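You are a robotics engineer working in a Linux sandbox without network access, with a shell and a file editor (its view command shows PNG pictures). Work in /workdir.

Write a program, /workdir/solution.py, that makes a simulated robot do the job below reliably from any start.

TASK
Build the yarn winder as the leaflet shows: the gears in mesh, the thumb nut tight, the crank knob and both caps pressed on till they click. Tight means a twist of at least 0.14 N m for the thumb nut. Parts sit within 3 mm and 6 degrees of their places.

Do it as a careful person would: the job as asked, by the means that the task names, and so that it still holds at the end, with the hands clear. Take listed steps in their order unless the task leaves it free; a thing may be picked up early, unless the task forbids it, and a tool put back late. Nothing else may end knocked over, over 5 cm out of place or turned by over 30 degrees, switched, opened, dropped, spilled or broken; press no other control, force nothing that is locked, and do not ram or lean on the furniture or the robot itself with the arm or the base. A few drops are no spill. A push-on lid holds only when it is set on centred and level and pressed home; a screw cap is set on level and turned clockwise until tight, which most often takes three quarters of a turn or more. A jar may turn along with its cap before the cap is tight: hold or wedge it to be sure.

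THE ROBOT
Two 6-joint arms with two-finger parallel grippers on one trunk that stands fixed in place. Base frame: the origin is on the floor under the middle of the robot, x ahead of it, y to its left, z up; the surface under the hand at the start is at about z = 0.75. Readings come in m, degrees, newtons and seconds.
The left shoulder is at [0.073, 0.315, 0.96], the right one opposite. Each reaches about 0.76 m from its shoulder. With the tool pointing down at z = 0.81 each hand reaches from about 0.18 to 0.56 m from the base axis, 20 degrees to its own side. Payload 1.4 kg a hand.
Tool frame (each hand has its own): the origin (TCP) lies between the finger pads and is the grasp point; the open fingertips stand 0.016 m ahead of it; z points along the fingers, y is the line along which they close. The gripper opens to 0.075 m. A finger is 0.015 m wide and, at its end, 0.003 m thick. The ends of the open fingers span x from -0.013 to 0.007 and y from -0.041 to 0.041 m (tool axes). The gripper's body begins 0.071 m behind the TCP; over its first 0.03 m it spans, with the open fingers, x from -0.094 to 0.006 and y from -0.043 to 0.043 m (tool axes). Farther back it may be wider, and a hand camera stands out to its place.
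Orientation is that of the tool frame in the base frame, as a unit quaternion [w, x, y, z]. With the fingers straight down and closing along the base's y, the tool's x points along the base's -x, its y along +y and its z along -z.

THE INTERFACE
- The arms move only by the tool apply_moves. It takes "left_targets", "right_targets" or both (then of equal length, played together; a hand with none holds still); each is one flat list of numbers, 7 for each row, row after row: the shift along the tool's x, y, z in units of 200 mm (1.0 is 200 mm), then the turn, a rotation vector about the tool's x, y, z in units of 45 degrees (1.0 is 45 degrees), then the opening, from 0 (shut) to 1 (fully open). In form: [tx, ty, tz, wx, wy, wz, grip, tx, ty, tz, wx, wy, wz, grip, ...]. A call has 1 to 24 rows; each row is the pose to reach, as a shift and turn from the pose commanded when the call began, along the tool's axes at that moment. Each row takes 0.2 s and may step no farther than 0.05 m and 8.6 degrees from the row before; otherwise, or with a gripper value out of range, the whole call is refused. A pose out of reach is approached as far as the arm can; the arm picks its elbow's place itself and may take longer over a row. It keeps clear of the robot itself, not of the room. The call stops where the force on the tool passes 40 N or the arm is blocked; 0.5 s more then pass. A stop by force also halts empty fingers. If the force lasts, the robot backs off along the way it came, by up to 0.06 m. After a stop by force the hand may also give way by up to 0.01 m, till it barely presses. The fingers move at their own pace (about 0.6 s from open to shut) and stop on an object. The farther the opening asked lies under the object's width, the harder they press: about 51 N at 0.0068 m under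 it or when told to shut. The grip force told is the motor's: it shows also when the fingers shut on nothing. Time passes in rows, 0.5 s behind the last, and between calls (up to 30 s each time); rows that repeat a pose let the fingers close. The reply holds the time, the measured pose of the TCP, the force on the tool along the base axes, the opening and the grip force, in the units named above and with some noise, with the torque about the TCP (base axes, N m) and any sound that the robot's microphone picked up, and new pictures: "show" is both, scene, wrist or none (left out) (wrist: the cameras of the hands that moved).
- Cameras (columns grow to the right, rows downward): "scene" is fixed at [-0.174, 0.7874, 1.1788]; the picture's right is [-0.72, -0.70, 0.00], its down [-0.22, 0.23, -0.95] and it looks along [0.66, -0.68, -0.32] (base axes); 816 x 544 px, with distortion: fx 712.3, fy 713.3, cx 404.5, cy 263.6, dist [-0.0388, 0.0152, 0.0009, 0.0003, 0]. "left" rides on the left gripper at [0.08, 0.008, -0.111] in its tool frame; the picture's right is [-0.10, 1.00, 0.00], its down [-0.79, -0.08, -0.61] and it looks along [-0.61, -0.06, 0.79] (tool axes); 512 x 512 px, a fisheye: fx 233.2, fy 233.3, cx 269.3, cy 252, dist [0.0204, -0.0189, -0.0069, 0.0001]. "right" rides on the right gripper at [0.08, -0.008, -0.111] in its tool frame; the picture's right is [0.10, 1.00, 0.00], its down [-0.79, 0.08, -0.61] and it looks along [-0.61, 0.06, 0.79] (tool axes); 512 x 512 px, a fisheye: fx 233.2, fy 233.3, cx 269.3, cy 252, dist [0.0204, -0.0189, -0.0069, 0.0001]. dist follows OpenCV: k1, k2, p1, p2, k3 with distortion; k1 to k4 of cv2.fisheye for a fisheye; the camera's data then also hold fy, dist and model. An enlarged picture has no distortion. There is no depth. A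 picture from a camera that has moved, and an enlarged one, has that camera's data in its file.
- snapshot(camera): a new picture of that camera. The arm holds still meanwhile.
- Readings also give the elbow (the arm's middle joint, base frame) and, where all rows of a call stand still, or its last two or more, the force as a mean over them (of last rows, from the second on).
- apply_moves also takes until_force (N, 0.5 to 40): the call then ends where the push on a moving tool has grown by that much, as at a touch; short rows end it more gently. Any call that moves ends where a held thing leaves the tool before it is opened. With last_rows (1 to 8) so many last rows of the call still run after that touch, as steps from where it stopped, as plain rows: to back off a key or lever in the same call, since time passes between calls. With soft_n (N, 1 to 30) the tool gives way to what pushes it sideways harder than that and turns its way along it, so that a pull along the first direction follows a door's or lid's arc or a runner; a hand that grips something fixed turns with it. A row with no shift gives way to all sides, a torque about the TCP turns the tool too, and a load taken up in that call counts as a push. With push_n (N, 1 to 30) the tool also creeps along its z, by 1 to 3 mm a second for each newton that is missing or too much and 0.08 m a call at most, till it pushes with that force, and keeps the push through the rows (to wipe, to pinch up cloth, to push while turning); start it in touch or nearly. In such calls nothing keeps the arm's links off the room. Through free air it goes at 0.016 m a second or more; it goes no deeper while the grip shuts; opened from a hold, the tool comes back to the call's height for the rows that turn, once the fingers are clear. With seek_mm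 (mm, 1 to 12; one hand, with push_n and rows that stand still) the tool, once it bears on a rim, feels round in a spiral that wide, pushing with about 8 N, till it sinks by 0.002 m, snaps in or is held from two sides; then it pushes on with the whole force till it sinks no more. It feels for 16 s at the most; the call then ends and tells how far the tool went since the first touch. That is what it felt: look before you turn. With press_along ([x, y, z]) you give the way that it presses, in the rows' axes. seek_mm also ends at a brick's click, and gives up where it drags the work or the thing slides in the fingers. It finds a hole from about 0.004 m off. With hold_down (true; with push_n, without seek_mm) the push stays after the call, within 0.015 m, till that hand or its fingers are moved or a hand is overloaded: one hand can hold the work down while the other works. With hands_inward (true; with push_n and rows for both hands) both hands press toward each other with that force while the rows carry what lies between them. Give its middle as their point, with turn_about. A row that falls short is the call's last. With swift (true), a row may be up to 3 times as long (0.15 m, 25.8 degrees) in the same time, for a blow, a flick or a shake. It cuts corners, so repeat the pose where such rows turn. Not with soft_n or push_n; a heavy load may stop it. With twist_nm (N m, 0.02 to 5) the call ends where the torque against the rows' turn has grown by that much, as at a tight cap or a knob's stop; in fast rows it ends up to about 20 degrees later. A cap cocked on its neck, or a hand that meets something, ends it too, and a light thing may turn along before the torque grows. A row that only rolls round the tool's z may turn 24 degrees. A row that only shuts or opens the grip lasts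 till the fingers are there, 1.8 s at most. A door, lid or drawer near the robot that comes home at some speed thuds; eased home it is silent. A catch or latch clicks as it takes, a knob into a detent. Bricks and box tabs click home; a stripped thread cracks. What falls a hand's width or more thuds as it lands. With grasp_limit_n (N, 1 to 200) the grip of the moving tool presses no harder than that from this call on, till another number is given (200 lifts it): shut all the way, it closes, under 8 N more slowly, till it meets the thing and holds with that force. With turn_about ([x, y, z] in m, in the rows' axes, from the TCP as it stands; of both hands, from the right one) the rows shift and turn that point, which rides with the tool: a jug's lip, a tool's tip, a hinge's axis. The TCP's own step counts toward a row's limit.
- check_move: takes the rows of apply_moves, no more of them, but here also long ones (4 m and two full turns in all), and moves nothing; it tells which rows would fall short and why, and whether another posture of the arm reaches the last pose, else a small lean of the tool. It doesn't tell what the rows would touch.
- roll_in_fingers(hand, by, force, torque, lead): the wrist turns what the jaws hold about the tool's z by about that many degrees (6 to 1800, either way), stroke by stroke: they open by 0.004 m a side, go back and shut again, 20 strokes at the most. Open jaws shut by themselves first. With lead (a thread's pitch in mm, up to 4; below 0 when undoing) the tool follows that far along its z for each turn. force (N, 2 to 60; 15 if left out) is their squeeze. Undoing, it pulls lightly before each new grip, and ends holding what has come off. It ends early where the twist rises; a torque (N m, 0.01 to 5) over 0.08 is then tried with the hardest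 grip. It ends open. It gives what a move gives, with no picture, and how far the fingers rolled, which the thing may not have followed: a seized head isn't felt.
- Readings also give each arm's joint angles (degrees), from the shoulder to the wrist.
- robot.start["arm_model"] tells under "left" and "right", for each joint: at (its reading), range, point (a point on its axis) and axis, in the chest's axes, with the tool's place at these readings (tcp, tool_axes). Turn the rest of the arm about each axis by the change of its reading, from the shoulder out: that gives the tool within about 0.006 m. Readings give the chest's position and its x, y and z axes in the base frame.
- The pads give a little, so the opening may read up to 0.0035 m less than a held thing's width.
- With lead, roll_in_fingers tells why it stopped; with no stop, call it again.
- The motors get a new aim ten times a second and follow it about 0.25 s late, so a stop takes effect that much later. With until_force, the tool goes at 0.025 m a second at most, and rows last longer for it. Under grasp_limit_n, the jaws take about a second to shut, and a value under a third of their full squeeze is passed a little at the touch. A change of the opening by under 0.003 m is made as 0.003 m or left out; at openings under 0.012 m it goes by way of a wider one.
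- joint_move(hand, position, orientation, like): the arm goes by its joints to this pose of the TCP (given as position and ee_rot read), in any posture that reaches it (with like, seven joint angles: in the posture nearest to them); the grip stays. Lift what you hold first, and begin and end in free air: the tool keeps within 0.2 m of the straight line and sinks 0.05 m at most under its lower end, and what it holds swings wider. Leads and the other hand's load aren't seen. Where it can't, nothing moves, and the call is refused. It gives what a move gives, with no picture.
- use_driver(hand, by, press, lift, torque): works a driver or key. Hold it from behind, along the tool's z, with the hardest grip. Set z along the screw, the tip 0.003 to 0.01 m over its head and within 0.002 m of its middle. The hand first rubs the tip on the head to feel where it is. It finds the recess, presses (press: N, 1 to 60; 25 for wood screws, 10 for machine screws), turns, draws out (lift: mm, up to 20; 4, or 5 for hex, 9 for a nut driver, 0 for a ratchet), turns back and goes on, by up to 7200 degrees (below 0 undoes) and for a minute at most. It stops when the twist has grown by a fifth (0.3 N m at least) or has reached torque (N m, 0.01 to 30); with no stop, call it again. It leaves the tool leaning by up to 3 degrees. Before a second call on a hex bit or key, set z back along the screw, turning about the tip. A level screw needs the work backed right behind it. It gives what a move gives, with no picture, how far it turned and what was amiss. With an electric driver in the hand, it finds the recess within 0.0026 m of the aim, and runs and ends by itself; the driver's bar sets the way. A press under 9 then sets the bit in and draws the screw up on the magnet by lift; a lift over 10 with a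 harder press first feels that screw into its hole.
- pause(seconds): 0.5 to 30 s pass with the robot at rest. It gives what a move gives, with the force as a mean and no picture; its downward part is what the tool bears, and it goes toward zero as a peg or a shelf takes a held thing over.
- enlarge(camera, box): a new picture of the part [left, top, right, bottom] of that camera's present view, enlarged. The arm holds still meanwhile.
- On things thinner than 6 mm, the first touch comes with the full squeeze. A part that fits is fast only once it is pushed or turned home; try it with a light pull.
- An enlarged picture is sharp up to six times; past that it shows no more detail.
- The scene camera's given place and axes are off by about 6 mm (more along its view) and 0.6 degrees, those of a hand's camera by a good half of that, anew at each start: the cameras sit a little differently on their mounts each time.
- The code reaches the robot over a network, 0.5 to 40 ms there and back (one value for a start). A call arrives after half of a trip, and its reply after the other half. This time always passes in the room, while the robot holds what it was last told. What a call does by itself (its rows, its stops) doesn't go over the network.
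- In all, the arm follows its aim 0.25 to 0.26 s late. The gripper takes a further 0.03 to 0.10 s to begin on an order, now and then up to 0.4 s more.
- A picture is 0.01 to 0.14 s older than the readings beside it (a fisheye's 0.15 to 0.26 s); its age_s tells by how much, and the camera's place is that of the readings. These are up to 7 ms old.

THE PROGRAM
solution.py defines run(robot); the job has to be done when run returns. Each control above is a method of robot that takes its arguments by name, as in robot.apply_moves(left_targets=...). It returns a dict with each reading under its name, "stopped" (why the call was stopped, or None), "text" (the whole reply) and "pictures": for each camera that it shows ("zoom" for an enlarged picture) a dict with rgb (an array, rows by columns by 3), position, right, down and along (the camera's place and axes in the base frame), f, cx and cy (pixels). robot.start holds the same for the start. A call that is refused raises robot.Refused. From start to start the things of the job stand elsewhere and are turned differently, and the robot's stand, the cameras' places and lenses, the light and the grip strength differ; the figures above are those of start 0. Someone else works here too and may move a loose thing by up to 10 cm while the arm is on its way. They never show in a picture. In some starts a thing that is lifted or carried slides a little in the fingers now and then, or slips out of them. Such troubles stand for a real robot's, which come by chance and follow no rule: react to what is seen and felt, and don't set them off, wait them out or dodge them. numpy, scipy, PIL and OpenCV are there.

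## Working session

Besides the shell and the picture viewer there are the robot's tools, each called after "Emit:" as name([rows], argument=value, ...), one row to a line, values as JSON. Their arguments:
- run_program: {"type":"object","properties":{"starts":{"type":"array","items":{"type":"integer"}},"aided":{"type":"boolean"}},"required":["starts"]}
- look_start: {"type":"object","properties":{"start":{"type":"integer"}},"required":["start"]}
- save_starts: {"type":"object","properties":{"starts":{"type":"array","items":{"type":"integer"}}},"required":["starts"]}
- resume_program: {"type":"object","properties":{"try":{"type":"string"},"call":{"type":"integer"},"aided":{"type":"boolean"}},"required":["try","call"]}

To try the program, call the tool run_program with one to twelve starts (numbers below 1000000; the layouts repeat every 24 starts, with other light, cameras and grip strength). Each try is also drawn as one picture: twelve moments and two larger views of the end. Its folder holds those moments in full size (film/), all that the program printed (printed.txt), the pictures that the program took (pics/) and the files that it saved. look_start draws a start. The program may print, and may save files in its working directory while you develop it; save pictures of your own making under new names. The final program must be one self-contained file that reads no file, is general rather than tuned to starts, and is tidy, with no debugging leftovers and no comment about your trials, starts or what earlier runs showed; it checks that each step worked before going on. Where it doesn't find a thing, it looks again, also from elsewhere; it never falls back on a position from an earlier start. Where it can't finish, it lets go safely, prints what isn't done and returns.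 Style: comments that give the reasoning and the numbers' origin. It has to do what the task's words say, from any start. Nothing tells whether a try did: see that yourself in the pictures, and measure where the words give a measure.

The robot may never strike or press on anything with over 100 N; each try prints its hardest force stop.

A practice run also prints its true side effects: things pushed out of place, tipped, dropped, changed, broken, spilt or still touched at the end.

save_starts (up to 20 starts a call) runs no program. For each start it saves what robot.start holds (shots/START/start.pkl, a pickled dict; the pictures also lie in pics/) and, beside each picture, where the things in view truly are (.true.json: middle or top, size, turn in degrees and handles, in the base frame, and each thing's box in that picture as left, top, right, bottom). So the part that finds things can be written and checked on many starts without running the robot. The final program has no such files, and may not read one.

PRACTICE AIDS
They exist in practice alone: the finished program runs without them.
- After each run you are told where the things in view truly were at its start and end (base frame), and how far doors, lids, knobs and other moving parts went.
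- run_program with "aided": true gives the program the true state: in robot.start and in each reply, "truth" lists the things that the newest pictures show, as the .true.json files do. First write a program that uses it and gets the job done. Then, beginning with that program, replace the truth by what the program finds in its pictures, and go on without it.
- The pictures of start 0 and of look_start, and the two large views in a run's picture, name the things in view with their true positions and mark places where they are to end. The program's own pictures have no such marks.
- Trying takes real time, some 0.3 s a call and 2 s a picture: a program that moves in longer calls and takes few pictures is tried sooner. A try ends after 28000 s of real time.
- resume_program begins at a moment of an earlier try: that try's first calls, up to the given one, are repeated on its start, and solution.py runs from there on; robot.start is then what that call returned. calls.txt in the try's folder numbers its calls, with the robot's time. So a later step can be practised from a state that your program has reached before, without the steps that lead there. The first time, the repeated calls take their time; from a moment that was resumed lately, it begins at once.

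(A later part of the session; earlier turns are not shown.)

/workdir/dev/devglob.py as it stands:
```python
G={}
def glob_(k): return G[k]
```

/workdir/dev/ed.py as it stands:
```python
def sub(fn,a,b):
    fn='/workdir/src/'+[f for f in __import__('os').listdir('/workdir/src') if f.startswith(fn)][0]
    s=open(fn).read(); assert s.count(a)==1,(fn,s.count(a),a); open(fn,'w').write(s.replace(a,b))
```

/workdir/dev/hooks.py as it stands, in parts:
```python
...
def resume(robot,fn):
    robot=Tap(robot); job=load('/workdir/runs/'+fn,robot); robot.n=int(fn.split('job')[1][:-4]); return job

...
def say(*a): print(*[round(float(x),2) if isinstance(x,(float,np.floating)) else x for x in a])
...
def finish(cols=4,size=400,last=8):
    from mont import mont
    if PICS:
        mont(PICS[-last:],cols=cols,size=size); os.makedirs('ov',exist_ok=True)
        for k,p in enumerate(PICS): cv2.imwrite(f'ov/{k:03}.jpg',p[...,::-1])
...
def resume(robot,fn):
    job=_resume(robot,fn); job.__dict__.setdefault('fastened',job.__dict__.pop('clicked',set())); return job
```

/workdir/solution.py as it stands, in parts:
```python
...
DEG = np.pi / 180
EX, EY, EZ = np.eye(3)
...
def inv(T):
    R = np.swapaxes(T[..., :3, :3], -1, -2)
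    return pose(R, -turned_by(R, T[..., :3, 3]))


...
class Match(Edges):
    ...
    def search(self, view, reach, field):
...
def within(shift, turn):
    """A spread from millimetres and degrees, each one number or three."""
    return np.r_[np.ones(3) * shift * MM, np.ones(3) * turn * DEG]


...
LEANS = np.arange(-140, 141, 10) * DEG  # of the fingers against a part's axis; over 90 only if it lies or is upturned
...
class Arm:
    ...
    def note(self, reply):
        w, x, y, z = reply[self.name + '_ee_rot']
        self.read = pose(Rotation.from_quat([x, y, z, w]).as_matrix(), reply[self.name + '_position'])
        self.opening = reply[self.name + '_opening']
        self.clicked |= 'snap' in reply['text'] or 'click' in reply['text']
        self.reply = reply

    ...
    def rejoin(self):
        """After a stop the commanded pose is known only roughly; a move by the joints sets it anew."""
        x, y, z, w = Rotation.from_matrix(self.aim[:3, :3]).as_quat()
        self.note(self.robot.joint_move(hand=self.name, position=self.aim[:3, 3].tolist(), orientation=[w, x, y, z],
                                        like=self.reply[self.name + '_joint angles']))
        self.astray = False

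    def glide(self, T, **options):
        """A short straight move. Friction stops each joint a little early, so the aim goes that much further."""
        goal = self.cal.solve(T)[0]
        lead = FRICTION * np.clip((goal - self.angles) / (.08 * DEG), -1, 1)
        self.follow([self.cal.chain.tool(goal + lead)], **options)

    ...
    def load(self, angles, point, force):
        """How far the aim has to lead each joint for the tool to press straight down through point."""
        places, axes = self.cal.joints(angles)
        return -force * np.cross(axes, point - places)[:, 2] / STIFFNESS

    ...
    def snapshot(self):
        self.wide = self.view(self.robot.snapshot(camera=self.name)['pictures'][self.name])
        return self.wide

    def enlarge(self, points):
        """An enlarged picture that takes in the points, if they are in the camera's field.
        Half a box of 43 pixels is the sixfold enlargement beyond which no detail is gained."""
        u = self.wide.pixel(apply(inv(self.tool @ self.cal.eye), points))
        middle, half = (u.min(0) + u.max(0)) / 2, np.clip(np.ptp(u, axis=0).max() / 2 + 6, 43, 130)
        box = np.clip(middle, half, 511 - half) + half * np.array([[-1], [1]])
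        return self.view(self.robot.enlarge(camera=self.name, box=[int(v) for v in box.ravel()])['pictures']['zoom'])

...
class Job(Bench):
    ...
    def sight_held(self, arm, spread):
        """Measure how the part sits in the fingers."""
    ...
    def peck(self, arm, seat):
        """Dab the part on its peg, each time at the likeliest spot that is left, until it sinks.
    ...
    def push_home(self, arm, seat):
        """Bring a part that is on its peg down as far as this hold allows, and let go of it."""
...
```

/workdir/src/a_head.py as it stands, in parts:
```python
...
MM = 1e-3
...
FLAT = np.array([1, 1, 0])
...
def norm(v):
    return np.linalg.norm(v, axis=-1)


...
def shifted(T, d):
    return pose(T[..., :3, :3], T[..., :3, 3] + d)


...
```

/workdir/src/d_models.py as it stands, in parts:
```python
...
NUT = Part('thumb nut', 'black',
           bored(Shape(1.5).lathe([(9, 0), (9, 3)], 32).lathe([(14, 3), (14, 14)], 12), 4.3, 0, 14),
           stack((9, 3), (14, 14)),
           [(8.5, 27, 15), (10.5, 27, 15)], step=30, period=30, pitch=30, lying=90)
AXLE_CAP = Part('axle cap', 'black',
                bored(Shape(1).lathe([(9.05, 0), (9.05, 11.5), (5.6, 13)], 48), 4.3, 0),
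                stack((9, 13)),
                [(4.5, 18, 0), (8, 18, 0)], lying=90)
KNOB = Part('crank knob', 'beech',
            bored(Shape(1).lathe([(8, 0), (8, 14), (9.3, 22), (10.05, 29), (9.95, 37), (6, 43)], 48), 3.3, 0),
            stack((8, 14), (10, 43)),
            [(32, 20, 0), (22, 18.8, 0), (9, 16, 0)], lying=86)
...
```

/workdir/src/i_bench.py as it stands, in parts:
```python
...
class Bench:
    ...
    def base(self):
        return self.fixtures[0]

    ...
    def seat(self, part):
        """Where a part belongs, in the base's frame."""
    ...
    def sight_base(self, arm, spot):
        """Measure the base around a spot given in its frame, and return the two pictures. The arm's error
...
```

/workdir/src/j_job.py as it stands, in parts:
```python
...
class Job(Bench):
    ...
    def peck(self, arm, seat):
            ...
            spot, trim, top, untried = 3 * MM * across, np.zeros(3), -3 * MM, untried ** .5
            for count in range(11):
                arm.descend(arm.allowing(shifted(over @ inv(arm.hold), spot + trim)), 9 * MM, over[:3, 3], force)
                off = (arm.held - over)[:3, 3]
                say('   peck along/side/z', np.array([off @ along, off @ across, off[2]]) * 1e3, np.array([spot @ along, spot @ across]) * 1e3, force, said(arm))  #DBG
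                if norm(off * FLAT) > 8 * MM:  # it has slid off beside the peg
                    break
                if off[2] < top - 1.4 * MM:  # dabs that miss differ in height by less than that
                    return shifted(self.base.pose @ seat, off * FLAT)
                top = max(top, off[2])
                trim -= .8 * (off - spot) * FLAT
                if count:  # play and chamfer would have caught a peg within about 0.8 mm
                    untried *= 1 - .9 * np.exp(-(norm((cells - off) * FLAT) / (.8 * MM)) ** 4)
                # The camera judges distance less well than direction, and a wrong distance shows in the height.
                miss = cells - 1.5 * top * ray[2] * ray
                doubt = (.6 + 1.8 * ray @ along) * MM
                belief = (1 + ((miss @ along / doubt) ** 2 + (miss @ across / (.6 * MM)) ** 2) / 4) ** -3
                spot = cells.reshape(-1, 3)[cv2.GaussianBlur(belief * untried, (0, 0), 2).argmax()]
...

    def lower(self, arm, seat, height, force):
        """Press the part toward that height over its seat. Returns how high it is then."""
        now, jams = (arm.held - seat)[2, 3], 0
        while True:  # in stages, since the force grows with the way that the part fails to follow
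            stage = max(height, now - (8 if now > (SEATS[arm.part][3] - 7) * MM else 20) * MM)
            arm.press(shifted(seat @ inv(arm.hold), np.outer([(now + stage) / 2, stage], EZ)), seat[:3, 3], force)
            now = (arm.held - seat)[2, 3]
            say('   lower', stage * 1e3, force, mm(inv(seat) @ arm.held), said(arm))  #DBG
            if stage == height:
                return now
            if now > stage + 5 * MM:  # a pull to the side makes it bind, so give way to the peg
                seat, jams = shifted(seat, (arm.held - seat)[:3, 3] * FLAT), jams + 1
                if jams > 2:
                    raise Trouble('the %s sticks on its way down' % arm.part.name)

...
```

View /workdir/m0.png

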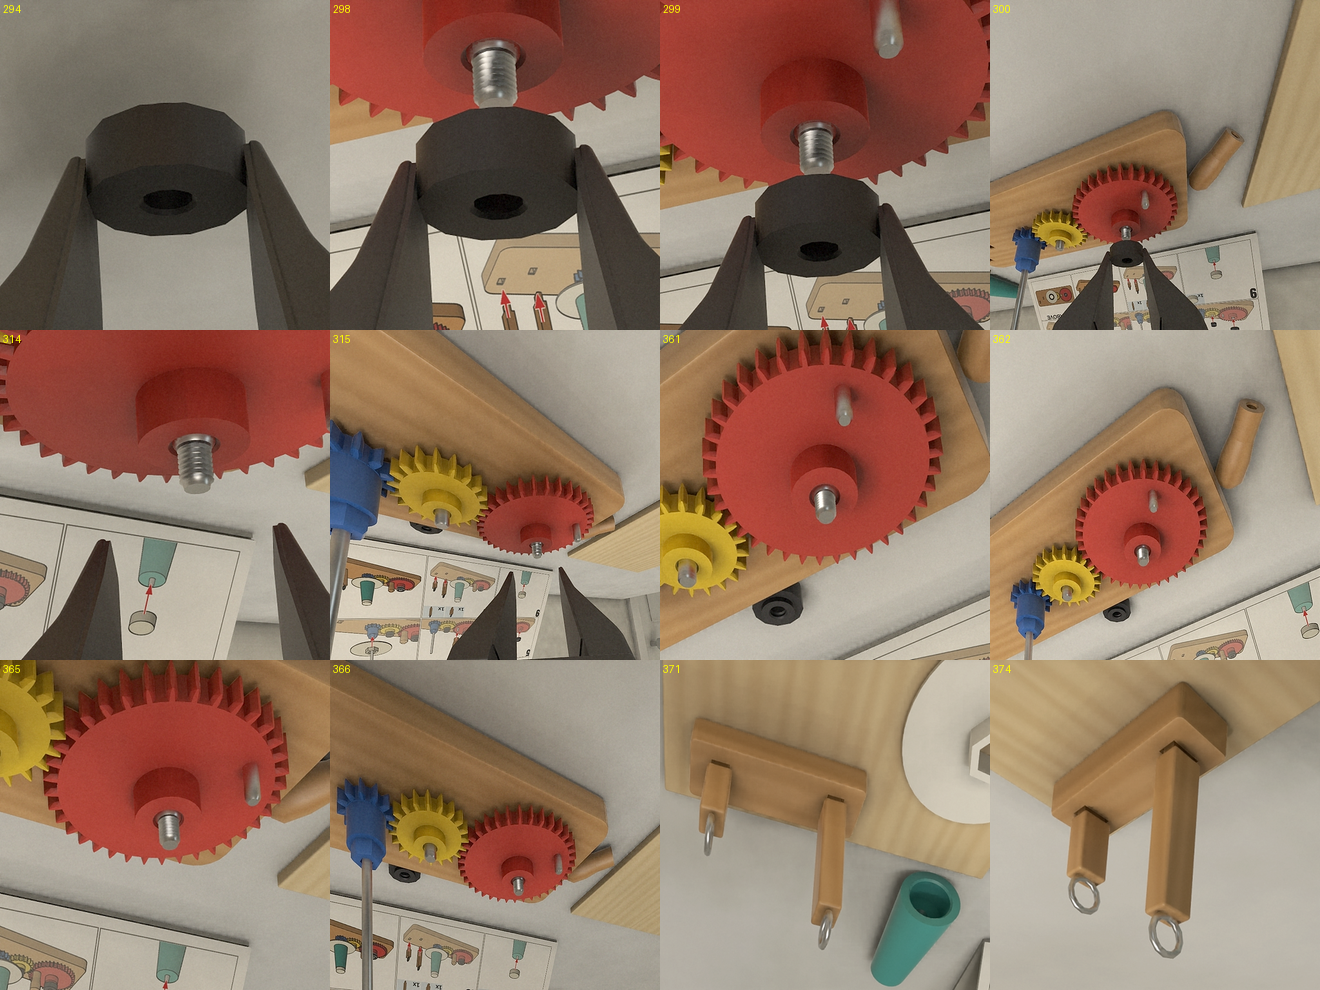

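```bash
cd /workdir && cat > dev/probe.py <<'EOF'
import numpy as np
def run(robot):
    s = robot.start
    print(s['text'][:900])
    side = 'left' if abs(s['left_position'][1]) < abs(s['right_position'][1]) else 'right'
    r = robot.enlarge(camera=side, box=[190, 150, 350, 310])
    r2 = robot.snapshot(camera=side)
    for t in r2.get('truth') or []:
        if any(k in str(t.get('name')) for k in ('nut', 'large', 'base')):
            print({k: v for k, v in t.items() if k != 'box'})
EOF
cp dev/probe.py solution.py; python3 - <<'EOF'
import json,glob
f=sorted(glob.glob('/workdir/shots/3/**/*.true.json',recursive=True))
print(f[:2]); d=json.load(open(f[0])); print(type(d)); print(str(d)[:700])
print(json.load(open('/workdir/runs/048_start144022/pics/298_zoom.json')))
EOF
```

```text
['/workdir/shots/3/pics/000_left.true.json', '/workdir/shots/3/pics/000_right.true.json']
<class 'dict'>
{'time_s': 0.0, 'things': [{'name': 'yarn winder base', 'centre': [0.506, -0.036, 0.827], 'size': [0.29, 0.11, 0.154], 'yaw': -53.0, 'tilt': 0, 'foot_top_z': [0.75, 0.904], 'box': [50, 253, 124, 361]}, {'name': 'large gear', 'centre': [0.567, 0.285, 0.77], 'size': [0.094, 0.094, 0.024], 'yaw': -90.0, 'tilt': 0, 'foot_top_z': [0.758, 0.782], 'box': [208, 302, 218, 324]}, {'name': 'medium gear', 'centre': [0.493, 0.164, 0.767], 'size': [0.054, 0.054, 0.018], 'yaw': -87.0, 'tilt': 0, 'foot_top_z': [0.758, 0.776], 'box': [125, 279, 149, 299]}, {'name': 'small gear', 'centre': [0.427, 0.173, 0.779], 'size': [0.034, 0.034, 0.042], 'yaw': 89.0, 'tilt': 0, 'foot_top_z': [0.758, 0.8], 'box': [116, 26
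{'position': [0.4403, 0.133, 0.8945], 'right': [0.4037, 0.913, 0.0596], 'down': [0.3655, -0.2205, 0.9043], 'along': [0.8388, -0.3432, -0.4226], 'f': 1336.2, 'cx': 239.6, 'cy': 400.2, 'age_s': 0.221}
```

Emit:
resume_program(try="048_start144022", call=264, aided=true)

```text
start 144022: the program ran to its end; ended at 547 s after 2 calls; force stops 0; side effects: winder nut is still touched; picture: runs/050_start144022/film.png
truly, at the start (base frame, m): yarn winder base middle [0.554, -0.005, 0.827], turned -93.0 degrees; large gear middle [0.528, 0.329, 0.77], turned -168.0 degrees; medium gear middle [0.39, 0.243, 0.767], turned -82.0 degrees; small gear middle [0.503, 0.212, 0.779], turned 33.0 degrees; yarn plate middle [0.541, -0.248, 0.766], turned 165.0 degrees; winding cone middle [0.677, -0.259, 0.768], turned 79.0 degrees; tall yarn guide middle [0.579, -0.324, 0.814], turned -100.0 degrees; short yarn guide middle [0.568, -0.383, 0.794], turned -100.0 degrees; thumb nut middle [0.58, 0.422, 0.757], turned 161.0 degrees; axle cap middle [0.409, 0.403, 0.76], turned 58.0 degrees; crank knob middle [0.555, 0.161, 0.76], turned 35.0 degrees; cone cap middle [0.388, -0.181, 0.764], turned -126.0 degrees; gear board middle [0.505, 0.295, 0.754], turned -90.0 degrees; cone board middle [0.487, -0.297, 0.762], turned -100.0 degrees
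truly, at the end (base frame, m): yarn winder base middle [0.55, -0.003, 0.827], turned -93.0 degrees; large gear middle [0.554, 0.085, 0.787], turned 134.0 degrees; medium gear middle [0.551, 0.014, 0.784], turned -148.0 degrees; small gear middle [0.55, -0.026, 0.796], turned 14.0 degrees; yarn plate middle [0.541, -0.248, 0.766], turned 165.0 degrees; winding cone middle [0.677, -0.259, 0.768], turned 79.0 degrees; tall yarn guide middle [0.579, -0.324, 0.814], turned -100.0 degrees; short yarn guide middle [0.568, -0.383, 0.794], turned -100.0 degrees; thumb nut middle [0.566, 0.079, 0.812], turned 88.0 degrees; axle cap middle [0.409, 0.403, 0.76], turned 58.0 degrees; crank knob middle [0.555, 0.161, 0.76], turned 35.0 degrees; cone cap middle [0.388, -0.181, 0.764], turned -126.0 degrees; yarn winder leaflet middle [0.789, 0.011, 0.883], turned -92.0 degrees; gear board middle [0.505, 0.295, 0.754], turned -90.0 degrees; cone board middle [0.487, -0.297, 0.762], turned -100.0 degrees
time: 547.1
left_position: [0.5629, 0.0819, 0.8237]
left_ee_rot: [0.237, 0.162, 0.957, -0.032]
left_wrist_force: [1.1, -0.6, 1.6]
left_mean force: [3.64, -1.62, 1.11]
left_ft_torque: [-0.01, 0.08, 0.0]
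left_opening: 0.0262
left_gripper_force: 55.2
left_joint angles: [24.0, 53.1, 0.0, 64.7, 34.6, 93.1, 4.1]
left_elbow: [0.271, 0.2058, 1.1181]
right_position: [0.2847, -0.4705, 1.0009]
right_ee_rot: [0.059, 0.256, 0.965, -0.02]
right_wrist_force: [0.5, 0.8, 0.0]
right_mean force: [0.47, -0.3, 0.39]
right_ft_torque: [0.0, 0.07, -0.01]
right_opening: 0.0
right_gripper_force: 42.5
right_joint angles: [-36.4, 5.4, 0.0, 93.4, 74.2, 89.7, -6.6]
right_elbow: [0.096, -0.3262, 1.2232]
left joints allow a turn about the tool's z of: [120.0, -110.0]
chest position: [-0.0001, -0.0001, 0.9599]
chest axes: [[1.0, 0.0, 0.0], [0.0, 1.0, 0.0], [0.0, 0.0, 1.0]]
{'name': 'yarn winder base', 'centre': [0.55, -0.003, 0.827], 'size': [0.29, 0.11, 0.154], 'yaw': -93.0, 'tilt': 0, 'foot_top_z': [0.75, 0.904]}
{'name': 'large gear', 'centre': [0.554, 0.085, 0.787], 'size': [0.094, 0.094, 0.024], 'yaw': 134.0, 'tilt': 0, 'foot_top_z': [0.775, 0.799]}
{'name': 'thumb nut', 'centre': [0.566, 0.079, 0.812], 'size': [0.028, 0.028, 0.014], 'yaw': 88.0, 'tilt': 1, 'foot_top_z': [0.804, 0.819]}
```

```bash
cd /workdir && cat > dev/probe.py <<'EOF'
import numpy as np
def run(robot):
    s = robot.start
    print(s['time'], s['left_position'], s['left_ee_rot'], s['left_wrist_force'])
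    r = robot.enlarge(camera='left', box=[190, 150, 350, 310])
EOF
cp dev/probe.py solution.py
```

```text
(no output)
```

Emit:
resume_program(try="048_start144022", call=262, aided=true)

```text
start 144022: the program ran to its end; ended at 544 s after 1 calls; force stops 0; side effects: winder nut is still touched; picture: runs/051_start144022/film.png
truly, at the start (base frame, m): yarn winder base middle [0.554, -0.005, 0.827], turned -93.0 degrees; large gear middle [0.528, 0.329, 0.77], turned -168.0 degrees; medium gear middle [0.39, 0.243, 0.767], turned -82.0 degrees; small gear middle [0.503, 0.212, 0.779], turned 33.0 degrees; yarn plate middle [0.541, -0.248, 0.766], turned 165.0 degrees; winding cone middle [0.677, -0.259, 0.768], turned 79.0 degrees; tall yarn guide middle [0.579, -0.324, 0.814], turned -100.0 degrees; short yarn guide middle [0.568, -0.383, 0.794], turned -100.0 degrees; thumb nut middle [0.58, 0.422, 0.757], turned 161.0 degrees; axle cap middle [0.409, 0.403, 0.76], turned 58.0 degrees; crank knob middle [0.555, 0.161, 0.76], turned 35.0 degrees; cone cap middle [0.388, -0.181, 0.764], turned -126.0 degrees; gear board middle [0.505, 0.295, 0.754], turned -90.0 degrees; cone board middle [0.487, -0.297, 0.762], turned -100.0 degrees
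truly, at the end (base frame, m): yarn winder base middle [0.55, -0.003, 0.827], turned -93.0 degrees; large gear middle [0.554, 0.085, 0.787], turned 134.0 degrees; medium gear middle [0.551, 0.014, 0.784], turned -148.0 degrees; small gear middle [0.55, -0.026, 0.796], turned 14.0 degrees; yarn plate middle [0.541, -0.248, 0.766], turned 165.0 degrees; winding cone middle [0.677, -0.259, 0.768], turned 79.0 degrees; tall yarn guide middle [0.579, -0.324, 0.814], turned -100.0 degrees; short yarn guide middle [0.568, -0.383, 0.794], turned -100.0 degrees; thumb nut middle [0.565, 0.079, 0.812], turned 88.0 degrees; axle cap middle [0.409, 0.403, 0.76], turned 58.0 degrees; crank knob middle [0.555, 0.161, 0.76], turned 35.0 degrees; cone cap middle [0.388, -0.181, 0.764], turned -126.0 degrees; yarn winder leaflet middle [0.789, 0.011, 0.883], turned -92.0 degrees; gear board middle [0.505, 0.295, 0.754], turned -90.0 degrees; cone board middle [0.487, -0.297, 0.762], turned -100.0 degrees
544.2 [0.5626, 0.0831, 0.8233] [0.236, 0.163, 0.957, -0.034] [1.0, -0.8, 4.2]
```

Emit:
resume_program(try="048_start144022", call=258, aided=true)

```text
start 144022: the program ran to its end; ended at 529 s after 1 calls; force stops 0; side effects: winder nut is still touched; picture: runs/052_start144022/film.png
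truly, at the start (base frame, m): yarn winder base middle [0.554, -0.005, 0.827], turned -93.0 degrees; large gear middle [0.528, 0.329, 0.77], turned -168.0 degrees; medium gear middle [0.39, 0.243, 0.767], turned -82.0 degrees; small gear middle [0.503, 0.212, 0.779], turned 33.0 degrees; yarn plate middle [0.541, -0.248, 0.766], turned 165.0 degrees; winding cone middle [0.677, -0.259, 0.768], turned 79.0 degrees; tall yarn guide middle [0.579, -0.324, 0.814], turned -100.0 degrees; short yarn guide middle [0.568, -0.383, 0.794], turned -100.0 degrees; thumb nut middle [0.58, 0.422, 0.757], turned 161.0 degrees; axle cap middle [0.409, 0.403, 0.76], turned 58.0 degrees; crank knob middle [0.555, 0.161, 0.76], turned 35.0 degrees; cone cap middle [0.388, -0.181, 0.764], turned -126.0 degrees; gear board middle [0.505, 0.295, 0.754], turned -90.0 degrees; cone board middle [0.487, -0.297, 0.762], turned -100.0 degrees
truly, at the end (base frame, m): yarn winder base middle [0.554, -0.005, 0.827], turned -93.0 degrees; large gear middle [0.558, 0.082, 0.787], turned 132.0 degrees; medium gear middle [0.554, 0.012, 0.784], turned -147.0 degrees; small gear middle [0.552, -0.029, 0.796], turned 12.0 degrees; yarn plate middle [0.541, -0.248, 0.766], turned 165.0 degrees; winding cone middle [0.677, -0.259, 0.768], turned 79.0 degrees; tall yarn guide middle [0.579, -0.324, 0.814], turned -100.0 degrees; short yarn guide middle [0.568, -0.383, 0.794], turned -100.0 degrees; thumb nut middle [0.561, 0.086, 0.815], turned 86.0 degrees; axle cap middle [0.409, 0.403, 0.76], turned 58.0 degrees; crank knob middle [0.555, 0.161, 0.76], turned 35.0 degrees; cone cap middle [0.388, -0.181, 0.764], turned -126.0 degrees; gear board middle [0.505, 0.295, 0.754], turned -90.0 degrees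; yarn winder leaflet middle [0.789, 0.011, 0.883], turned -92.0 degrees; cone board middle [0.487, -0.297, 0.762], turned -100.0 degrees
528.5 [0.5576, 0.0892, 0.8248] [0.234, 0.162, 0.958, -0.031] [-7.2, 3.0, 3.7]
```

```bash
cd /workdir && cp bak/final_b.py solution.py && cat > /tmp/pk.py <<'EOF'
import glob,re,collections
num=r'[-+]?\d+\.?\d*(?:e[-+]?\d+)?'
stat=collections.defaultdict(list)
for f in sorted(glob.glob('/workdir/runs/04[3-9]_start*/log.txt')):
    part=None; L=open(f).read().split('\n'); seq=[]
    for i,l in enumerate(L):
        m=re.search(r'grasp ((?:\w+ )+?)(left|right)',l)
        if m: part=m.group(1).strip()
        if 'peck along' in l:
            v=[float(x) for x in re.findall(num,l.split('side/z')[1])[:6]]; seq.append(v)
        elif seq and 'lower' in l:
            # outcome
            rest='\n'.join(L[i:i+40]); rest=rest.split('grasp')[0]
            w=re.search(r'While[^\n]*',rest)
            stat[part].append((f.split('/')[3],len(seq),seq[-1][:3],w.group(0)[-45:] if w else ''))
            seq=[]
        elif seq and 'While' in l:
            stat[part].append((f.split('/')[3],len(seq),seq[-1][:3],'NOCATCH '+l[-45:])); seq=[]
for p,v in stat.items():
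    n=[x[1] for x in v]
    print(p,len(v),'dabs median',sorted(n)[len(n)//2],'max',max(n))
    for x in v:
        if x[3] or x[1]>11: print('    ',x)
EOF
python3 /tmp/pk.py; cat dev/hooks.py; cat dev/p1.py; cat dev/go.sh
```

```text
large gear 43 dabs median 1 max 2
medium gear 43 dabs median 2 max 4
small gear 43 dabs median 2 max 5
thumb nut 43 dabs median 2 max 13
     ('043_start30', 13, [-2.27, -0.53, -4.58], '')
axle cap 41 dabs median 2 max 23
     ('043_start30', 13, [-2.03, -0.23, -3.38], '')
     ('045_start40', 2, [0.08, 0.69, -8.16], ' the axle cap: no clear way for the left arm.')
     ('045_start52', 23, [-0.03, 0.22, -2.57], ' the commanded pose is now the measured one).')
crank knob 41 dabs median 2 max 33
     ('043_start27', 4, [4.04, 8.42, -13.47], 'NOCATCH k knob: the crank knob does not find its peg.')
     ('044_start36', 33, [4.31, 0.11, -0.8], 'NOCATCH k knob: the crank knob does not find its peg.')
     ('044_start39', 2, [2.0, 3.18, -12.01], ' plate: the yarn plate is nowhere to be seen.')
yarn plate 39 dabs median 2 max 3
winding cone 39 dabs median 2 max 3
     ('043_start25', 2, [-0.71, -0.44, -5.76], 'one: the winding cone sticks on its way down.')
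     ('043_start31', 2, [4.79, 0.97, -14.95], 'winding cone is not on its peg the right way.')
     ('046_start70', 2, [3.95, -1.01, -15.21], 'one: the winding cone sticks on its way down.')
cone cap 39 dabs median 2 max 3
short yarn guide 38 dabs median 2 max 13
     ('043_start30', 13, [-2.63, -0.24, -3.38], '')
tall yarn guide 38 dabs median 2 max 24
     ('044_start51', 4, [1.44, 8.43, -2.19], 'NOCATCH e: the tall yarn guide does not find its peg.')
     ('045_start38', 13, [-4.54, -0.67, -8.29], '')
     ('046_start54', 24, [-1.42, -0.87, -6.99], '')
     ('046_start76', 13, [-2.39, -0.79, -7.4], '')
import sys,pickle,time,os,glob; sys.path.insert(0,'/workdir/dev')
np.set_printoptions(precision=2,suppress=True,linewidth=200)
class Tap:
    "counts calls, keeps the newest truth"
    def __init__(s,robot): s.r=robot; s.start=robot.start; s.Refused=robot.Refused; s.n=0; s.truth={}; s.keep(robot.start); s.t0=time.time(); s.time=0
    def keep(s,r):
        s.time=r.get('time',getattr(s,'time',0))
        t=r.get('truth') or []
        if isinstance(t,dict): t=[x for v in t.values() for x in (v['things'] if isinstance(v,dict) else v if isinstance(v,list) else [])]
        for x in t: s.truth[x['name']]=x
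    def __getattr__(s,k):
        f=getattr(s.r,k)
        def g(**kw):
            r=f(**kw); s.n+=1; s.keep(r); return r
        return g
def gauge(job,d):
    "true frame -> my frame"
    A=np.array([f.pose[:2,3] for f in job.fixtures[:3]]); B=np.array([d[k]['centre'][:2] for k in('yarn winder base','gear board','cone board')])
    a=(A-A.mean(0))@[1,1j]; b=(B-B.mean(0))@[1,1j]
    return inv(pose(p=np.r_[B.mean(0),0])@spin(np.angle((b*a.conj()).sum()))@pose(p=-np.r_[A.mean(0),0]))
class Pk(pickle.Pickler):
    def persistent_id(s,o):
        if isinstance(o,Tap): return 'robot'
        if isinstance(o,Part): return o.name
        if isinstance(o,Shape):
            for k,v in globals().items():
                if v is o and k.isupper(): return k
            for p in PARTS:
                if p.shape is o: return p.name+':shape'
                if p.bulk is o: return p.name+':bulk'
    def reducer_override(s,o):
        if isinstance(o,View): return (_view,({k:v for k,v in o.__dict__.items() if k not in('fields','colour')},))
        if type(o).__name__ in('Job','Bench','Arm','Fixture','Calibration','Chain','Shape') : return (_make,(type(o).__name__,),o.__dict__)
        if o is _view or o is _make: return (_glob,(o.__name__,))
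        return NotImplemented
def _view(d):
    v=View.__new__(View); v.__dict__.update(d); r,g,b=np.moveaxis(cv2.GaussianBlur(v.rgb.astype(np.float32),(0,0),.7),2,0); v.colour=np.dstack([(r+g+b)/3,2*(r-g),2*(b-g)]); v.fields={}; return v
def _make(k): return globals()[k].__new__(globals()[k])
import devglob; devglob.G=globals(); _glob=devglob.glob_
def save(o,fn): Pk(open(fn,'wb')).dump(o)
def load(fn,robot=None):
    u=pickle.Unpickler(open(fn,'rb'))
    def pl(k):
        if k=='robot': return robot
        if k in globals(): return globals()[k]
        n,_,a=k.partition(':'); p=[p for p in PARTS if p.name==n][0]; return getattr(p,a) if a else p
    u.persistent_load=pl; return u.load()
def mm(T): return np.r_[T[:3,3]*1e3,rotvec(T[:3,:3])/DEG]
def checkpoint(job,tag=''): save(job,f'job{job.robot.n}.pkl'); print('[checkpoint',job.robot.n,tag,round(job.robot.time),'s]')
def resume(robot,fn):
    robot=Tap(robot); job=load('/workdir/runs/'+fn,robot); robot.n=int(fn.split('job')[1][:-4]); return job

PICS=[]
def say(*a): print(*[round(float(x),2) if isinstance(x,(float,np.floating)) else x for x in a])
def said(arm): return ' | '.join(l for l in arm.reply['text'].split('\n') if not l.startswith(('left_','right_','chest','time','stops so far')) and 'joints allow' not in l)
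def draw(view,items,scale=2,gamma=.7,others=(),im=None,col=None):
    if im is None: im=cv2.resize((255*(view.rgb/255.)**gamma).astype(np.uint8),None,fx=scale,fy=scale,interpolation=cv2.INTER_CUBIC)
    for sh,T in items:
        m=Edges(view,sh,T,others)
        for p,o in zip(m.u,m.outline): cv2.circle(im,tuple(int(x) for x in np.round((p+.5)*scale-.5)),1,col or ((0,255,0) if o else (0,255,255)),-1)
    return im
def shot(view,shape,T):
    im=draw(view,[(shape,T)],1)[::-1,::-1]; PICS.append(cv2.resize(im,(400,400),interpolation=cv2.INTER_AREA))
def finish(cols=4,size=400,last=8):
    from mont import mont
    if PICS:
        mont(PICS[-last:],cols=cols,size=size); os.makedirs('ov',exist_ok=True)
        for k,p in enumerate(PICS): cv2.imwrite(f'ov/{k:03}.jpg',p[...,::-1])
def judge(job,part,T):
    d=getattr(job.robot,'truth',{})
    if T is None or part.name not in d or 'gear board' not in d or 'cone board' not in d: return ''
    t=d[part.name]; c=apply(gauge(job,d),t['centre']); return f"err {norm(apply(T,part.shape.middle)-c+[0,0,.001])*1e3:.1f} tilt {np.arccos(T[2,2])/DEG:.0f}/{t['tilt']}"

def watch(arm,chunk):
    d=arm.cal.chain.solve(arm.read)-arm.cal.chain.solve(chunk[-1]); t=said(arm); a=arm.cal.chain.solve(chunk)
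    open('calls.log','a').write(f"{arm.robot.n} {arm.name} rows {len(chunk)} lag {d/DEG} at {arm.angles/DEG} xyz {arm.read[:3,3]*1e3} slack {arm.cal.chain.slack(a).min()/DEG:.0f} {t}\n")
    if t and 'snap' not in t: print('  !',arm.robot.n,arm.name,t)
_resume=resume
def resume(robot,fn):
    job=_resume(robot,fn); job.__dict__.setdefault('fastened',job.__dict__.pop('clicked',set())); return job
STRICT=False; ATTEMPTS=5
RESUME=os.path.exists('/workdir/dev/resume.txt') and open('/workdir/dev/resume.txt').read().strip()
def run(robot):
    import traceback
    if RESUME: job=resume(robot,RESUME); robot=job.robot
    else: robot=Tap(robot); job=Job(robot)
    out=sys.stdout; sys.stdout=open('log.txt','w',buffering=1); err=''
    try:
        job.build(); job.withdraw()
    except Exception: err=traceback.format_exc()[-500:]; print(err); checkpoint(job,'crash')
    sys.stdout=out; finish()
    import resource; print(''.join(l[6:] for l in open('log.txt') if l.startswith('While'))[-600:]+err+'END',len(job.mounted),robot.n,round(robot.time),round(time.time()-robot.t0),round(time.process_time()),resource.getrusage(0).ru_maxrss>>10)
#!/bin/bash
# go.sh [RUN/jobN.pkl] : build the dev program, resuming or not
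cd /workdir; python3 dev/build.py dev/p1.py >/dev/null
if [ -n "$1" ]; then sed -i "s|^RESUME=.*|RESUME='$1'; STRICT=${2:-True}|" solution.py; else sed -i "s|^RESUME=.*|RESUME=None|" solution.py; fi; grep '^RESUME' solution.py
```

```bash
cd /workdir && cat >> /tmp/pk.py <<'EOF'
print()
for p,v in stat.items():
    print(p.ljust(18),sorted(collections.Counter(x[1] for x in v if 'NOCATCH' not in x[3]).items()))
EOF
python3 /tmp/pk.py | tail -12; for r in 043_start30 046_start76 046_start54; do echo == $r; grep -v '^      \|^  nut' runs/$r/log.txt | sed 's/np.float64(\([0-9.]*\))/\1/g; s/  */ /g' | awk '/peck along/{n++; buf=buf"\n"$0; next} /base|held|mate/{if(n>0) buf=buf"\n"$0; next} {if(n>8) print buf; n=0; buf=""}' | cut -c1-100 | head -34; done
```

```text
large gear         [(1, 36), (2, 7)]
medium gear        [(1, 4), (2, 37), (3, 1), (4, 1)]
small gear         [(1, 6), (2, 32), (3, 3), (4, 1), (5, 1)]
thumb nut          [(2, 36), (3, 3), (4, 1), (5, 1), (7, 1), (13, 1)]
axle cap           [(1, 3), (2, 31), (3, 4), (11, 1), (13, 1), (23, 1)]
crank knob         [(1, 9), (2, 25), (3, 4), (4, 1)]
yarn plate         [(1, 18), (2, 20), (3, 1)]
winding cone       [(1, 7), (2, 28), (3, 4)]
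cone cap           [(1, 1), (2, 35), (3, 3)]
short yarn guide   [(1, 4), (2, 19), (3, 8), (6, 4), (7, 1), (11, 1), (13, 1)]
tall yarn guide    [(1, 6), (2, 14), (3, 9), (4, 1), (5, 2), (6, 2), (13, 2), (24, 1)]
== 043_start30

 peck along/side/z [-0.27 3.1 -1.92] [0. 3.] 2.5 
 peck along/side/z [-0.38 -1.75 -2.26] [-0.9 -0.07] 2.5 
 peck along/side/z [-1.07 1.91 -2.39] [-0.9 -0.07] 2.5 
 peck along/side/z [-2.36 0.24 -1.88] [-0.9 -0.07] 2.5 
 peck along/side/z [-1.26 1.59 -2.52] [-0.9 -0.07] 2.5 
 peck along/side/z [-0.56 -1.29 -2.21] [-0.9 -0.07] 2.5 
 peck along/side/z [-0.05 0.67 -2.3 ] [-0.7 0.08] 2.5 
 peck along/side/z [-0.98 -0.88 -2.15] [-0.9 -0.07] 2.5 
 peck along/side/z [-1.5 -1.27 -2.1 ] [-1.05 0.12] 2.5 
 peck along/side/z [-0.57 0.26 -2.31] [-1.05 0.12] 2.5 
 peck along/side/z [-1.16 1.39 -2.56] [-1.6 0.01] 2.5 

 peck along/side/z [-0.95 4.55 1.02] [0. 3.] 2.5 
 peck along/side/z [ 0.95 -0.32 2.02] [0.56 0.03] 2.5 
 peck along/side/z [1.91 1.47 1.95] [ 1.9 -0.01] 2.5 
 peck along/side/z [-0.11 -0.65 1.54] [0.1 0.23] 2.5 
 peck along/side/z [ 1.51 -0.31 2.12] [ 1.9 -0.01] 2.5 
 peck along/side/z [0.2 2.06 1.41] [0.2 0.46] 2.5 
 peck along/side/z [-1.18 0.17 1.7 ] [0.2 0.46] 2.5 
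 peck along/side/z [1.59 0.9 1.86] [0.53 0.59] 2.5 
 peck along/side/z [0.52 0.16 1.8 ] [0.2 0.46] 2.5 
 peck along/side/z [2.42 0.57 1.98] [ 2.69 -0.08] 2.5 
 peck along/side/z [ 2.7 -2.2 1.94] [ 2.82 -0.41] 2.5 

 peck along/side/z [-0.69 2.33 -0.91] [0. 3.] 2.5 
 peck along/side/z [-0.75 -0.05 -0.6 ] [-0.25 0.02] 2.5 
 peck along/side/z [ 1.67 0.1 -0.88] [ 0.75 -0.05] 2.5 
 peck along/side/z [-0.13 -0.56 -0.98] [ 0.5 -0.04] 2.5 
 peck along/side/z [-2.16 0.24 -1.53] [-2.01 -0.11] 2.5 
 peck along/side/z [-0.23 1.04 -0.48] [0.52 0.21] 2.5 
 peck along/side/z [ 1.47 -1.51 -0.88] [ 0.75 -0.05] 2.5 
 peck along/side/z [-0.19 0.8 -0.79] [0.77 0.2 ] 2.5 
 peck along/side/z [ 1.39 1.06 -0.29] [ 0.75 -0.05] 2.5 
== 046_start76

 peck along/side/z [0.42 3.16 0.67] [-0. 3.] 2.5 
 peck along/side/z [-1.12 0.16 0.5 ] [0. 0.] 2.5 
 peck along/side/z [ 0.8 -0.14 0.62] [ 0.55 -0.08] 2.5 
 peck along/side/z [ 2.05 -0.3 0.3 ] [ 2.13 -0.08] 2.5 
 peck along/side/z [-0.17 -0.65 0.52] [-0.24 -0.08] 2.5 
 peck along/side/z [-2.39 1.19 -0.31] [-2.37 0. ] 2.5 
 peck along/side/z [-2.62 -0.23 -0.03] [-2.29 -0.23] 2.5 
 peck along/side/z [-0.65 -1.35 1.19] [0.08 0.55] 2.5 
 peck along/side/z [1.08 2.05 0.76] [0.08 0.55] 2.5 
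 peck along/side/z [0.08 0.28 0.59] [0.08 0.55] 2.5 
 peck along/side/z [3.16 0.68 1.07] [ 3.16 -0.01] 2.5 
 held [-0.06 0.02 0.02 -0.2 0.26 -0.03] 0.77
== 046_start54

 peck along/side/z [-1.48 1.73 -0.73] [0. 3.] 2.5 
 peck along/side/z [-0.25 0.65 -0.19] [-0.5 0.04] 2.5 
 peck along/side/z [ 0.53 0.1 -0.06] [ 0.75 -0.06] 2.5 
 peck along/side/z [-0.77 -0.47 -0.01] [-1.27 -0.15] 2.5 
 peck along/side/z [ 2.66 -0.19 -0.05] [1.76 0.1 ] 2.5 
 peck along/side/z [-2.06 0.95 -1.13] [-1.99 0.17] 2.5 
 peck along/side/z [ 0.62 -0.2 -0.08] [ 1.49 -0.12] 2.5 
 peck along/side/z [-2.37 -1.93 -1.33] [-2.01 -0.08] 2.5 
 peck along/side/z [-1.63 1.18 -0.43] [-2.01 -0.08] 2.5 
 peck along/side/z [-1.79 -0.94 -0.52] [-2.01 -0.08] 2.5 
 peck along/side/z [1.75 0.61 0.13] [1.76 0.1 ] 2.5 
 held [-0.24 -0.01 0.07 0.04 0.18 0.2 ] 0.64

 peck along/side/z [-1.41 2.1 -1.08] [0. 3.] 3.75 
 peck along/side/z [-2.54 -0.1 -1.95] [-2.01 -0.1 ] 3.75 
 peck along/side/z [-0.97 0.82 -0.14] [-1.25 0.09] 3.75 
 peck along/side/z [ 1.85 -1.06 -0.38] [ 1.48 -0.36] 3.75 
 peck along/side/z [-1.27 -1.07 -0.43] [-1.02 -0.18] 3.75 
 peck along/side/z [ 0.95 0.56 -0.02] [ 1.5 -0.11] 3.75 
 peck along/side/z [ 0.31 -0.21 -0.42] [-0.27 -0.23] 3.75 
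 peck along/side/z [-0.91 0.14 -0.26] [-1.25 0.09] 3.75 
 peck along/side/z [ 3.92 -0.09 -0.26] [ 3.51 -0.01] 3.75 
 peck along/side/z [ 0.39 -0.58 -0.31] [ 1.75 -0.13] 3.75 
 peck along/side/z [ 3.03 1.04 -0.09] [2.01 0.1 ] 3.75 
 held [-0.15 0.02 0.01 0.02 0.7 0.08] 0.67
```

```bash
cd /workdir && cat dev/ed.py && python3 - <<'EOF'
exec(open('/workdir/dev/ed.py').read())
sub('j', """                    return shifted(self.base.pose @ seat, off * FLAT)
""", """                    felt = shifted(self.base.pose @ seat, off * FLAT)
                    if self.beside_peg(arm, seat):
                        break
                    return felt
""")
sub('j', """    def lower(self, arm, seat, height, force):
""", """    def beside_peg(self, arm, seat):
        \"\"\"Whether a part has sunk because its foot slid off the peg's side. That feels like a catch, and a narrow
        foot can get so far when the dabs drag the base away. It is then 11 mm or more from the peg's middle,
        which a new look at the base tells from a catch even with the camera's 3 mm of error.\"\"\"
        if arm.part not in (NUT, AXLE_CAP, KNOB):
            return False
        self.sight_base(arm, seat[:3, 3])
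        say('   beside?', arm.part.name, (arm.held - self.base.pose @ seat)[:3, 3] * 1e3)  #DBG
        return norm((arm.held - self.base.pose @ seat)[:2, 3]) > 7 * MM

    def lower(self, arm, seat, height, force):
""")
EOF
grep checkpoint runs/049_start144022/log.txt; grep -n -A22 'grasp thumb nut' runs/049_start144022/log.txt | sed 's/  */ /g' | cut -c1-130 | head -40; cat dev/build.py
```

```text
def sub(fn,a,b):
    fn='/workdir/src/'+[f for f in __import__('os').listdir('/workdir/src') if f.startswith(fn)][0]
    s=open(fn).read(); assert s.count(a)==1,(fn,s.count(a),a); open(fn,'w').write(s.replace(a,b))
[checkpoint 201 large gear 424 s]
[checkpoint 233 medium gear 477 s]
[checkpoint 267 small gear 544 s]
[checkpoint 553 thumb nut 1082 s]
[checkpoint 606 axle cap 1213 s]
[checkpoint 686 crank knob 1406 s]
[checkpoint 726 yarn plate 1478 s]
[checkpoint 787 winding cone 1619 s]
[checkpoint 817 cone cap 1683 s]
[checkpoint 844 short yarn guide 1734 s]
[checkpoint 872 tall yarn guide 1785 s]
75:grasp thumb nut left 1 30.0 1.54
76- lies [-0.01 0.08 0.61 0.18 0.05 0.53] 0.86
77- gripped [-0.11 0.23 0.26] 26.2 27.0
78- flipped? 0.85 0.67
79- held [ 0.15 -0.11 0.04 -0.17 0.01 0.06] 0.85
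80- flipped? 0.82 0.63
81- held [-0.28 0.03 0.36 0.02 0.01 -0.01] 0.82
82- base [ 2.05 -0.08 0.05] [-0.05 0.03 0.09] 0.74
83- peck along/side/z [-0.01 3.13 0.21] [-0. 3.] 2.5 
84- peck along/side/z [ 0.12 0.07 -1.77] [0. 0.] 2.5 
85- lower 7.0 3.5 [ 1.14 -0.92 7.25 -0.31 0.02 0.05] 
86- lower 7.25 0 [ 0.58 0.07 7.78 -0.23 -0.01 0.11] 
87-screw left 40.0 120.0
88- base [-0.87 -0.61 -0.31] [ 0.07 -0.01 -0.18] 0.76
89- nut 0 0.0 7.78 [ 0.19 0.16 7.74 0.01 0.16 -0.21] 0.85
90- base [ 0.06 -0.22 0.16] [ 0.05 0.03 -0.08] 0.76
91- nut 3 355.74 6.51 [ 0.2 0.12 6.5 -0.06 0.08 0.7 ] 0.88
92- base [ 0.18 -0.11 -0.1 ] [0.05 0.02 0.06] 0.74
93- nut 6 352.88 5.27 [ 0.11 0.05 5.27 -0.04 0.08 2.12] 0.85
94- base [-0.14 -0.15 0.01] [0.06 0. 0.04] 0.72
95- nut 9 355.64 4.04 [0.1 0.06 4.08 0.05 0.12 1.26] 0.8
96- base [ 1.03 0.56 -0.43] [ 0.07 0.03 -0.15] 0.73
97- nut 12 352.05 2.86 [ 0.26 0.19 2.86 -0.09 0.12 -15.29] 0.85
import glob,sys
def source(): return '\n\n'.join(open(f).read() for f in sorted(glob.glob('/workdir/src/*.py')))
if __name__=='__main__':
    s=source()
    if len(sys.argv)>1 and sys.argv[1]!='final': s+='\n\nexec(open("/workdir/dev/hooks.py").read())\n'+open(sys.argv[1]).read()
    else: s=''.join(l for l in s.splitlines(True) if not l.rstrip().endswith('#DBG'))
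    open('/workdir/solution.py','w').write(s); print(len(s.splitlines()),'lines')
```

```bash
cd /workdir && cat > dev/p_beside.py <<'EOF'
def run(robot):
    start = robot.start
    job = resume(robot, '049_start144022/job267.pkl')
    for a in job.arms:
        a.note(start); a.aim = a.read
    arm = job.arms[0]; arm.grip = 0
    seatT = job.base.pose @ job.seat(NUT)
    holds = NUT.holds[1, list(np.round(LEANS / DEG)).index(30)]
    k = np.argmax([(arm.tool @ inv(h))[2, 2] for h in holds])
    arm.part, arm.width, arm.hold, arm.origin = NUT, NUT.widths[1], inv(holds[k]), arm.tool
    del job.places[NUT]
    job.sight_held(arm, within((2, .7, 2), (1.5, 4, 1.5)))
    seat = job.seat(NUT)
    print('believed off', (arm.held - job.base.pose @ seat)[:3, 3] * 1e3)
    print('beside', job.beside_peg(arm, seat))
    arm.glide(shifted(arm.tool, 30 * MM * EZ), step=.008)
    arm.aim = arm.read; arm.rejoin()
    job.push_home(arm, job.peck(arm, seat))
    finish()
EOF
python3 dev/build.py dev/p_beside.py
```

```text
2332 lines
```

Emit:
resume_program(try="048_start144022", call=262, aided=false)

```text
start 144022: the program crashed; ended at 655 s after 70 calls; force stops 0; side effects: winder nut is still touched; picture: runs/053_start144022/film.png
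truly, at the start (base frame, m): yarn winder base middle [0.554, -0.005, 0.827], turned -93.0 degrees; large gear middle [0.528, 0.329, 0.77], turned -168.0 degrees; medium gear middle [0.39, 0.243, 0.767], turned -82.0 degrees; small gear middle [0.503, 0.212, 0.779], turned 33.0 degrees; yarn plate middle [0.541, -0.248, 0.766], turned 165.0 degrees; winding cone middle [0.677, -0.259, 0.768], turned 79.0 degrees; tall yarn guide middle [0.579, -0.324, 0.814], turned -100.0 degrees; short yarn guide middle [0.568, -0.383, 0.794], turned -100.0 degrees; thumb nut middle [0.58, 0.422, 0.757], turned 161.0 degrees; axle cap middle [0.409, 0.403, 0.76], turned 58.0 degrees; crank knob middle [0.555, 0.161, 0.76], turned 35.0 degrees; cone cap middle [0.388, -0.181, 0.764], turned -126.0 degrees; gear board middle [0.505, 0.295, 0.754], turned -90.0 degrees; cone board middle [0.487, -0.297, 0.762], turned -100.0 degrees
truly, at the end (base frame, m): yarn winder base middle [0.551, -0.003, 0.827], turned -93.0 degrees; large gear middle [0.556, 0.085, 0.787], turned 163.0 degrees; medium gear middle [0.552, 0.014, 0.784], turned 160.0 degrees; small gear middle [0.55, -0.026, 0.796], turned 94.0 degrees; yarn plate middle [0.541, -0.248, 0.766], turned 165.0 degrees; winding cone middle [0.677, -0.259, 0.768], turned 79.0 degrees; tall yarn guide middle [0.579, -0.324, 0.814], turned -100.0 degrees; short yarn guide middle [0.568, -0.383, 0.794], turned -100.0 degrees; thumb nut middle [0.545, 0.089, 0.827], turned -25.0 degrees; axle cap middle [0.409, 0.403, 0.76], turned 58.0 degrees; crank knob middle [0.555, 0.161, 0.76], turned 35.0 degrees; cone cap middle [0.388, -0.181, 0.764], turned -126.0 degrees; gear board middle [0.505, 0.295, 0.754], turned -90.0 degrees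; yarn winder leaflet middle [0.789, 0.011, 0.883], turned -92.0 degrees; cone board middle [0.487, -0.297, 0.762], turned -100.0 degrees
ide/z [-4.41 -9.53 -3.96] [-1.25 -0.08] 3.75 
 flipped? 0.74 0.6
 held [-0.07 -0.01  0.02 -0.08  0.13  0.02] 0.74
 gear large gear [-0.08 -0.12 -0.07  0.07 -0.01 -0.67] 0.8
 gear medium gear [ 0.05  0.09  0.08 -0.07 -0.01 -0.75] 0.81
 gear small gear [-0.05 -0.06  0.09  0.    0.01 -0.5 ] 0.77
 base [ 8.89 -5.23  5.45] [-0.06  0.03  0.07] 0.64
 flipped? 0.74 0.61
 held [-0.01 -0.03  0.02 -0.05 -0.02 -0.  ] 0.74
 gear large gear [ 0.01  0.12  0.03  0.05 -0.05  1.08] 0.83
 gear medium gear [ 0.18  0.22  0.02 -0.09  0.   -1.  ] 0.77
 gear small gear [ 0.11 -0.12 -0.02 -0.    0.01  0.04] 0.81
 gear large gear [ 0.12  0.03 -0.    0.07 -0.07 -0.13] 0.83
 gear medium gear [ 0.1   0.24 -0.03 -0.09 -0.   -0.16] 0.77
 gear small gear [ 0.04 -0.07 -0.05 -0.    0.02 -0.08] 0.81
 base [-0.23  0.28  0.07] [-0.11  0.08 -0.01] 0.69
 flipped? 0.75 0.65
 held [ 0.06  0.03 -0.05 -0.01 -0.   -0.01] 0.75
 gear large gear [ 0.05  0.16 -0.1   0.05 -0.01  0.09] 0.83
 gear medium gear [ 0.12  0.28 -0.02 -0.08 -0.01 -0.19] 0.77
 gear small gear [-0.01 -0.05 -0.01 -0.    0.01  0.22] 0.82
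 base [-1.08  0.27  0.12] [-0.13  0.07 -0.08] 0.69
   peck along/side/z [ -3.98 -16.    -6.99] [0. 3.] 5.0 
 flipped? 0.75 0.61
 held [-0.04 -0.02  0.03 -0.02  0.02 -0.  ] 0.75
 base [ 0.59 -0.32 -0.14] [-0.09  0.06  0.04] 0.7
 flipped? 0.74 0.62
 held [-0.02 -0.    0.02 -0.01  0.01 -0.03] 0.74
 gear large gear [ 0.02  0.09 -0.04  0.12  0.   -0.14] 0.82
 gear medium gear [ 0.05  0.1  -0.01 -0.09  0.02 -0.41] 0.77
 gear small gear [-0.23  0.   -0.07 -0.    0.01  0.68] 0.8
 base [ 0.16  0.44 -0.17] [-0.09  0.06  0.07] 0.69
 flipped? 0.74 0.62
 held [ 0.01 -0.03 -0.01 -0.04 -0.01  0.  ] 0.74
 gear large gear [0.43 0.13 0.32 0.01 0.05 0.67] 0.51
 gear medium gear [-0.03  0.23 -0.09 -0.08 -0.02 -0.02] 0.76
 gear small gear [ 0.07 -0.09  0.02 -0.01 -0.02 -0.21] 0.83
 base [ 0.14 -1.16 -0.08] [-0.09  0.06 -0.27] 0.54
   peck along/side/z [ -5.05 -19.59 -10.93] [-0.  3.] 5.0 
Traceback (most recent call last):
  File "solution.py", line 2331, in run
    job.push_home(arm, job.peck(arm, seat))
                       ~~~~~~~~^^^^^^^^^^^
  File "solution.py", line 2038, in peck
    raise Trouble('the %s does not find its peg' % arm.part.name)
<run_path>.Trouble: the thumb nut does not find its peg
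```

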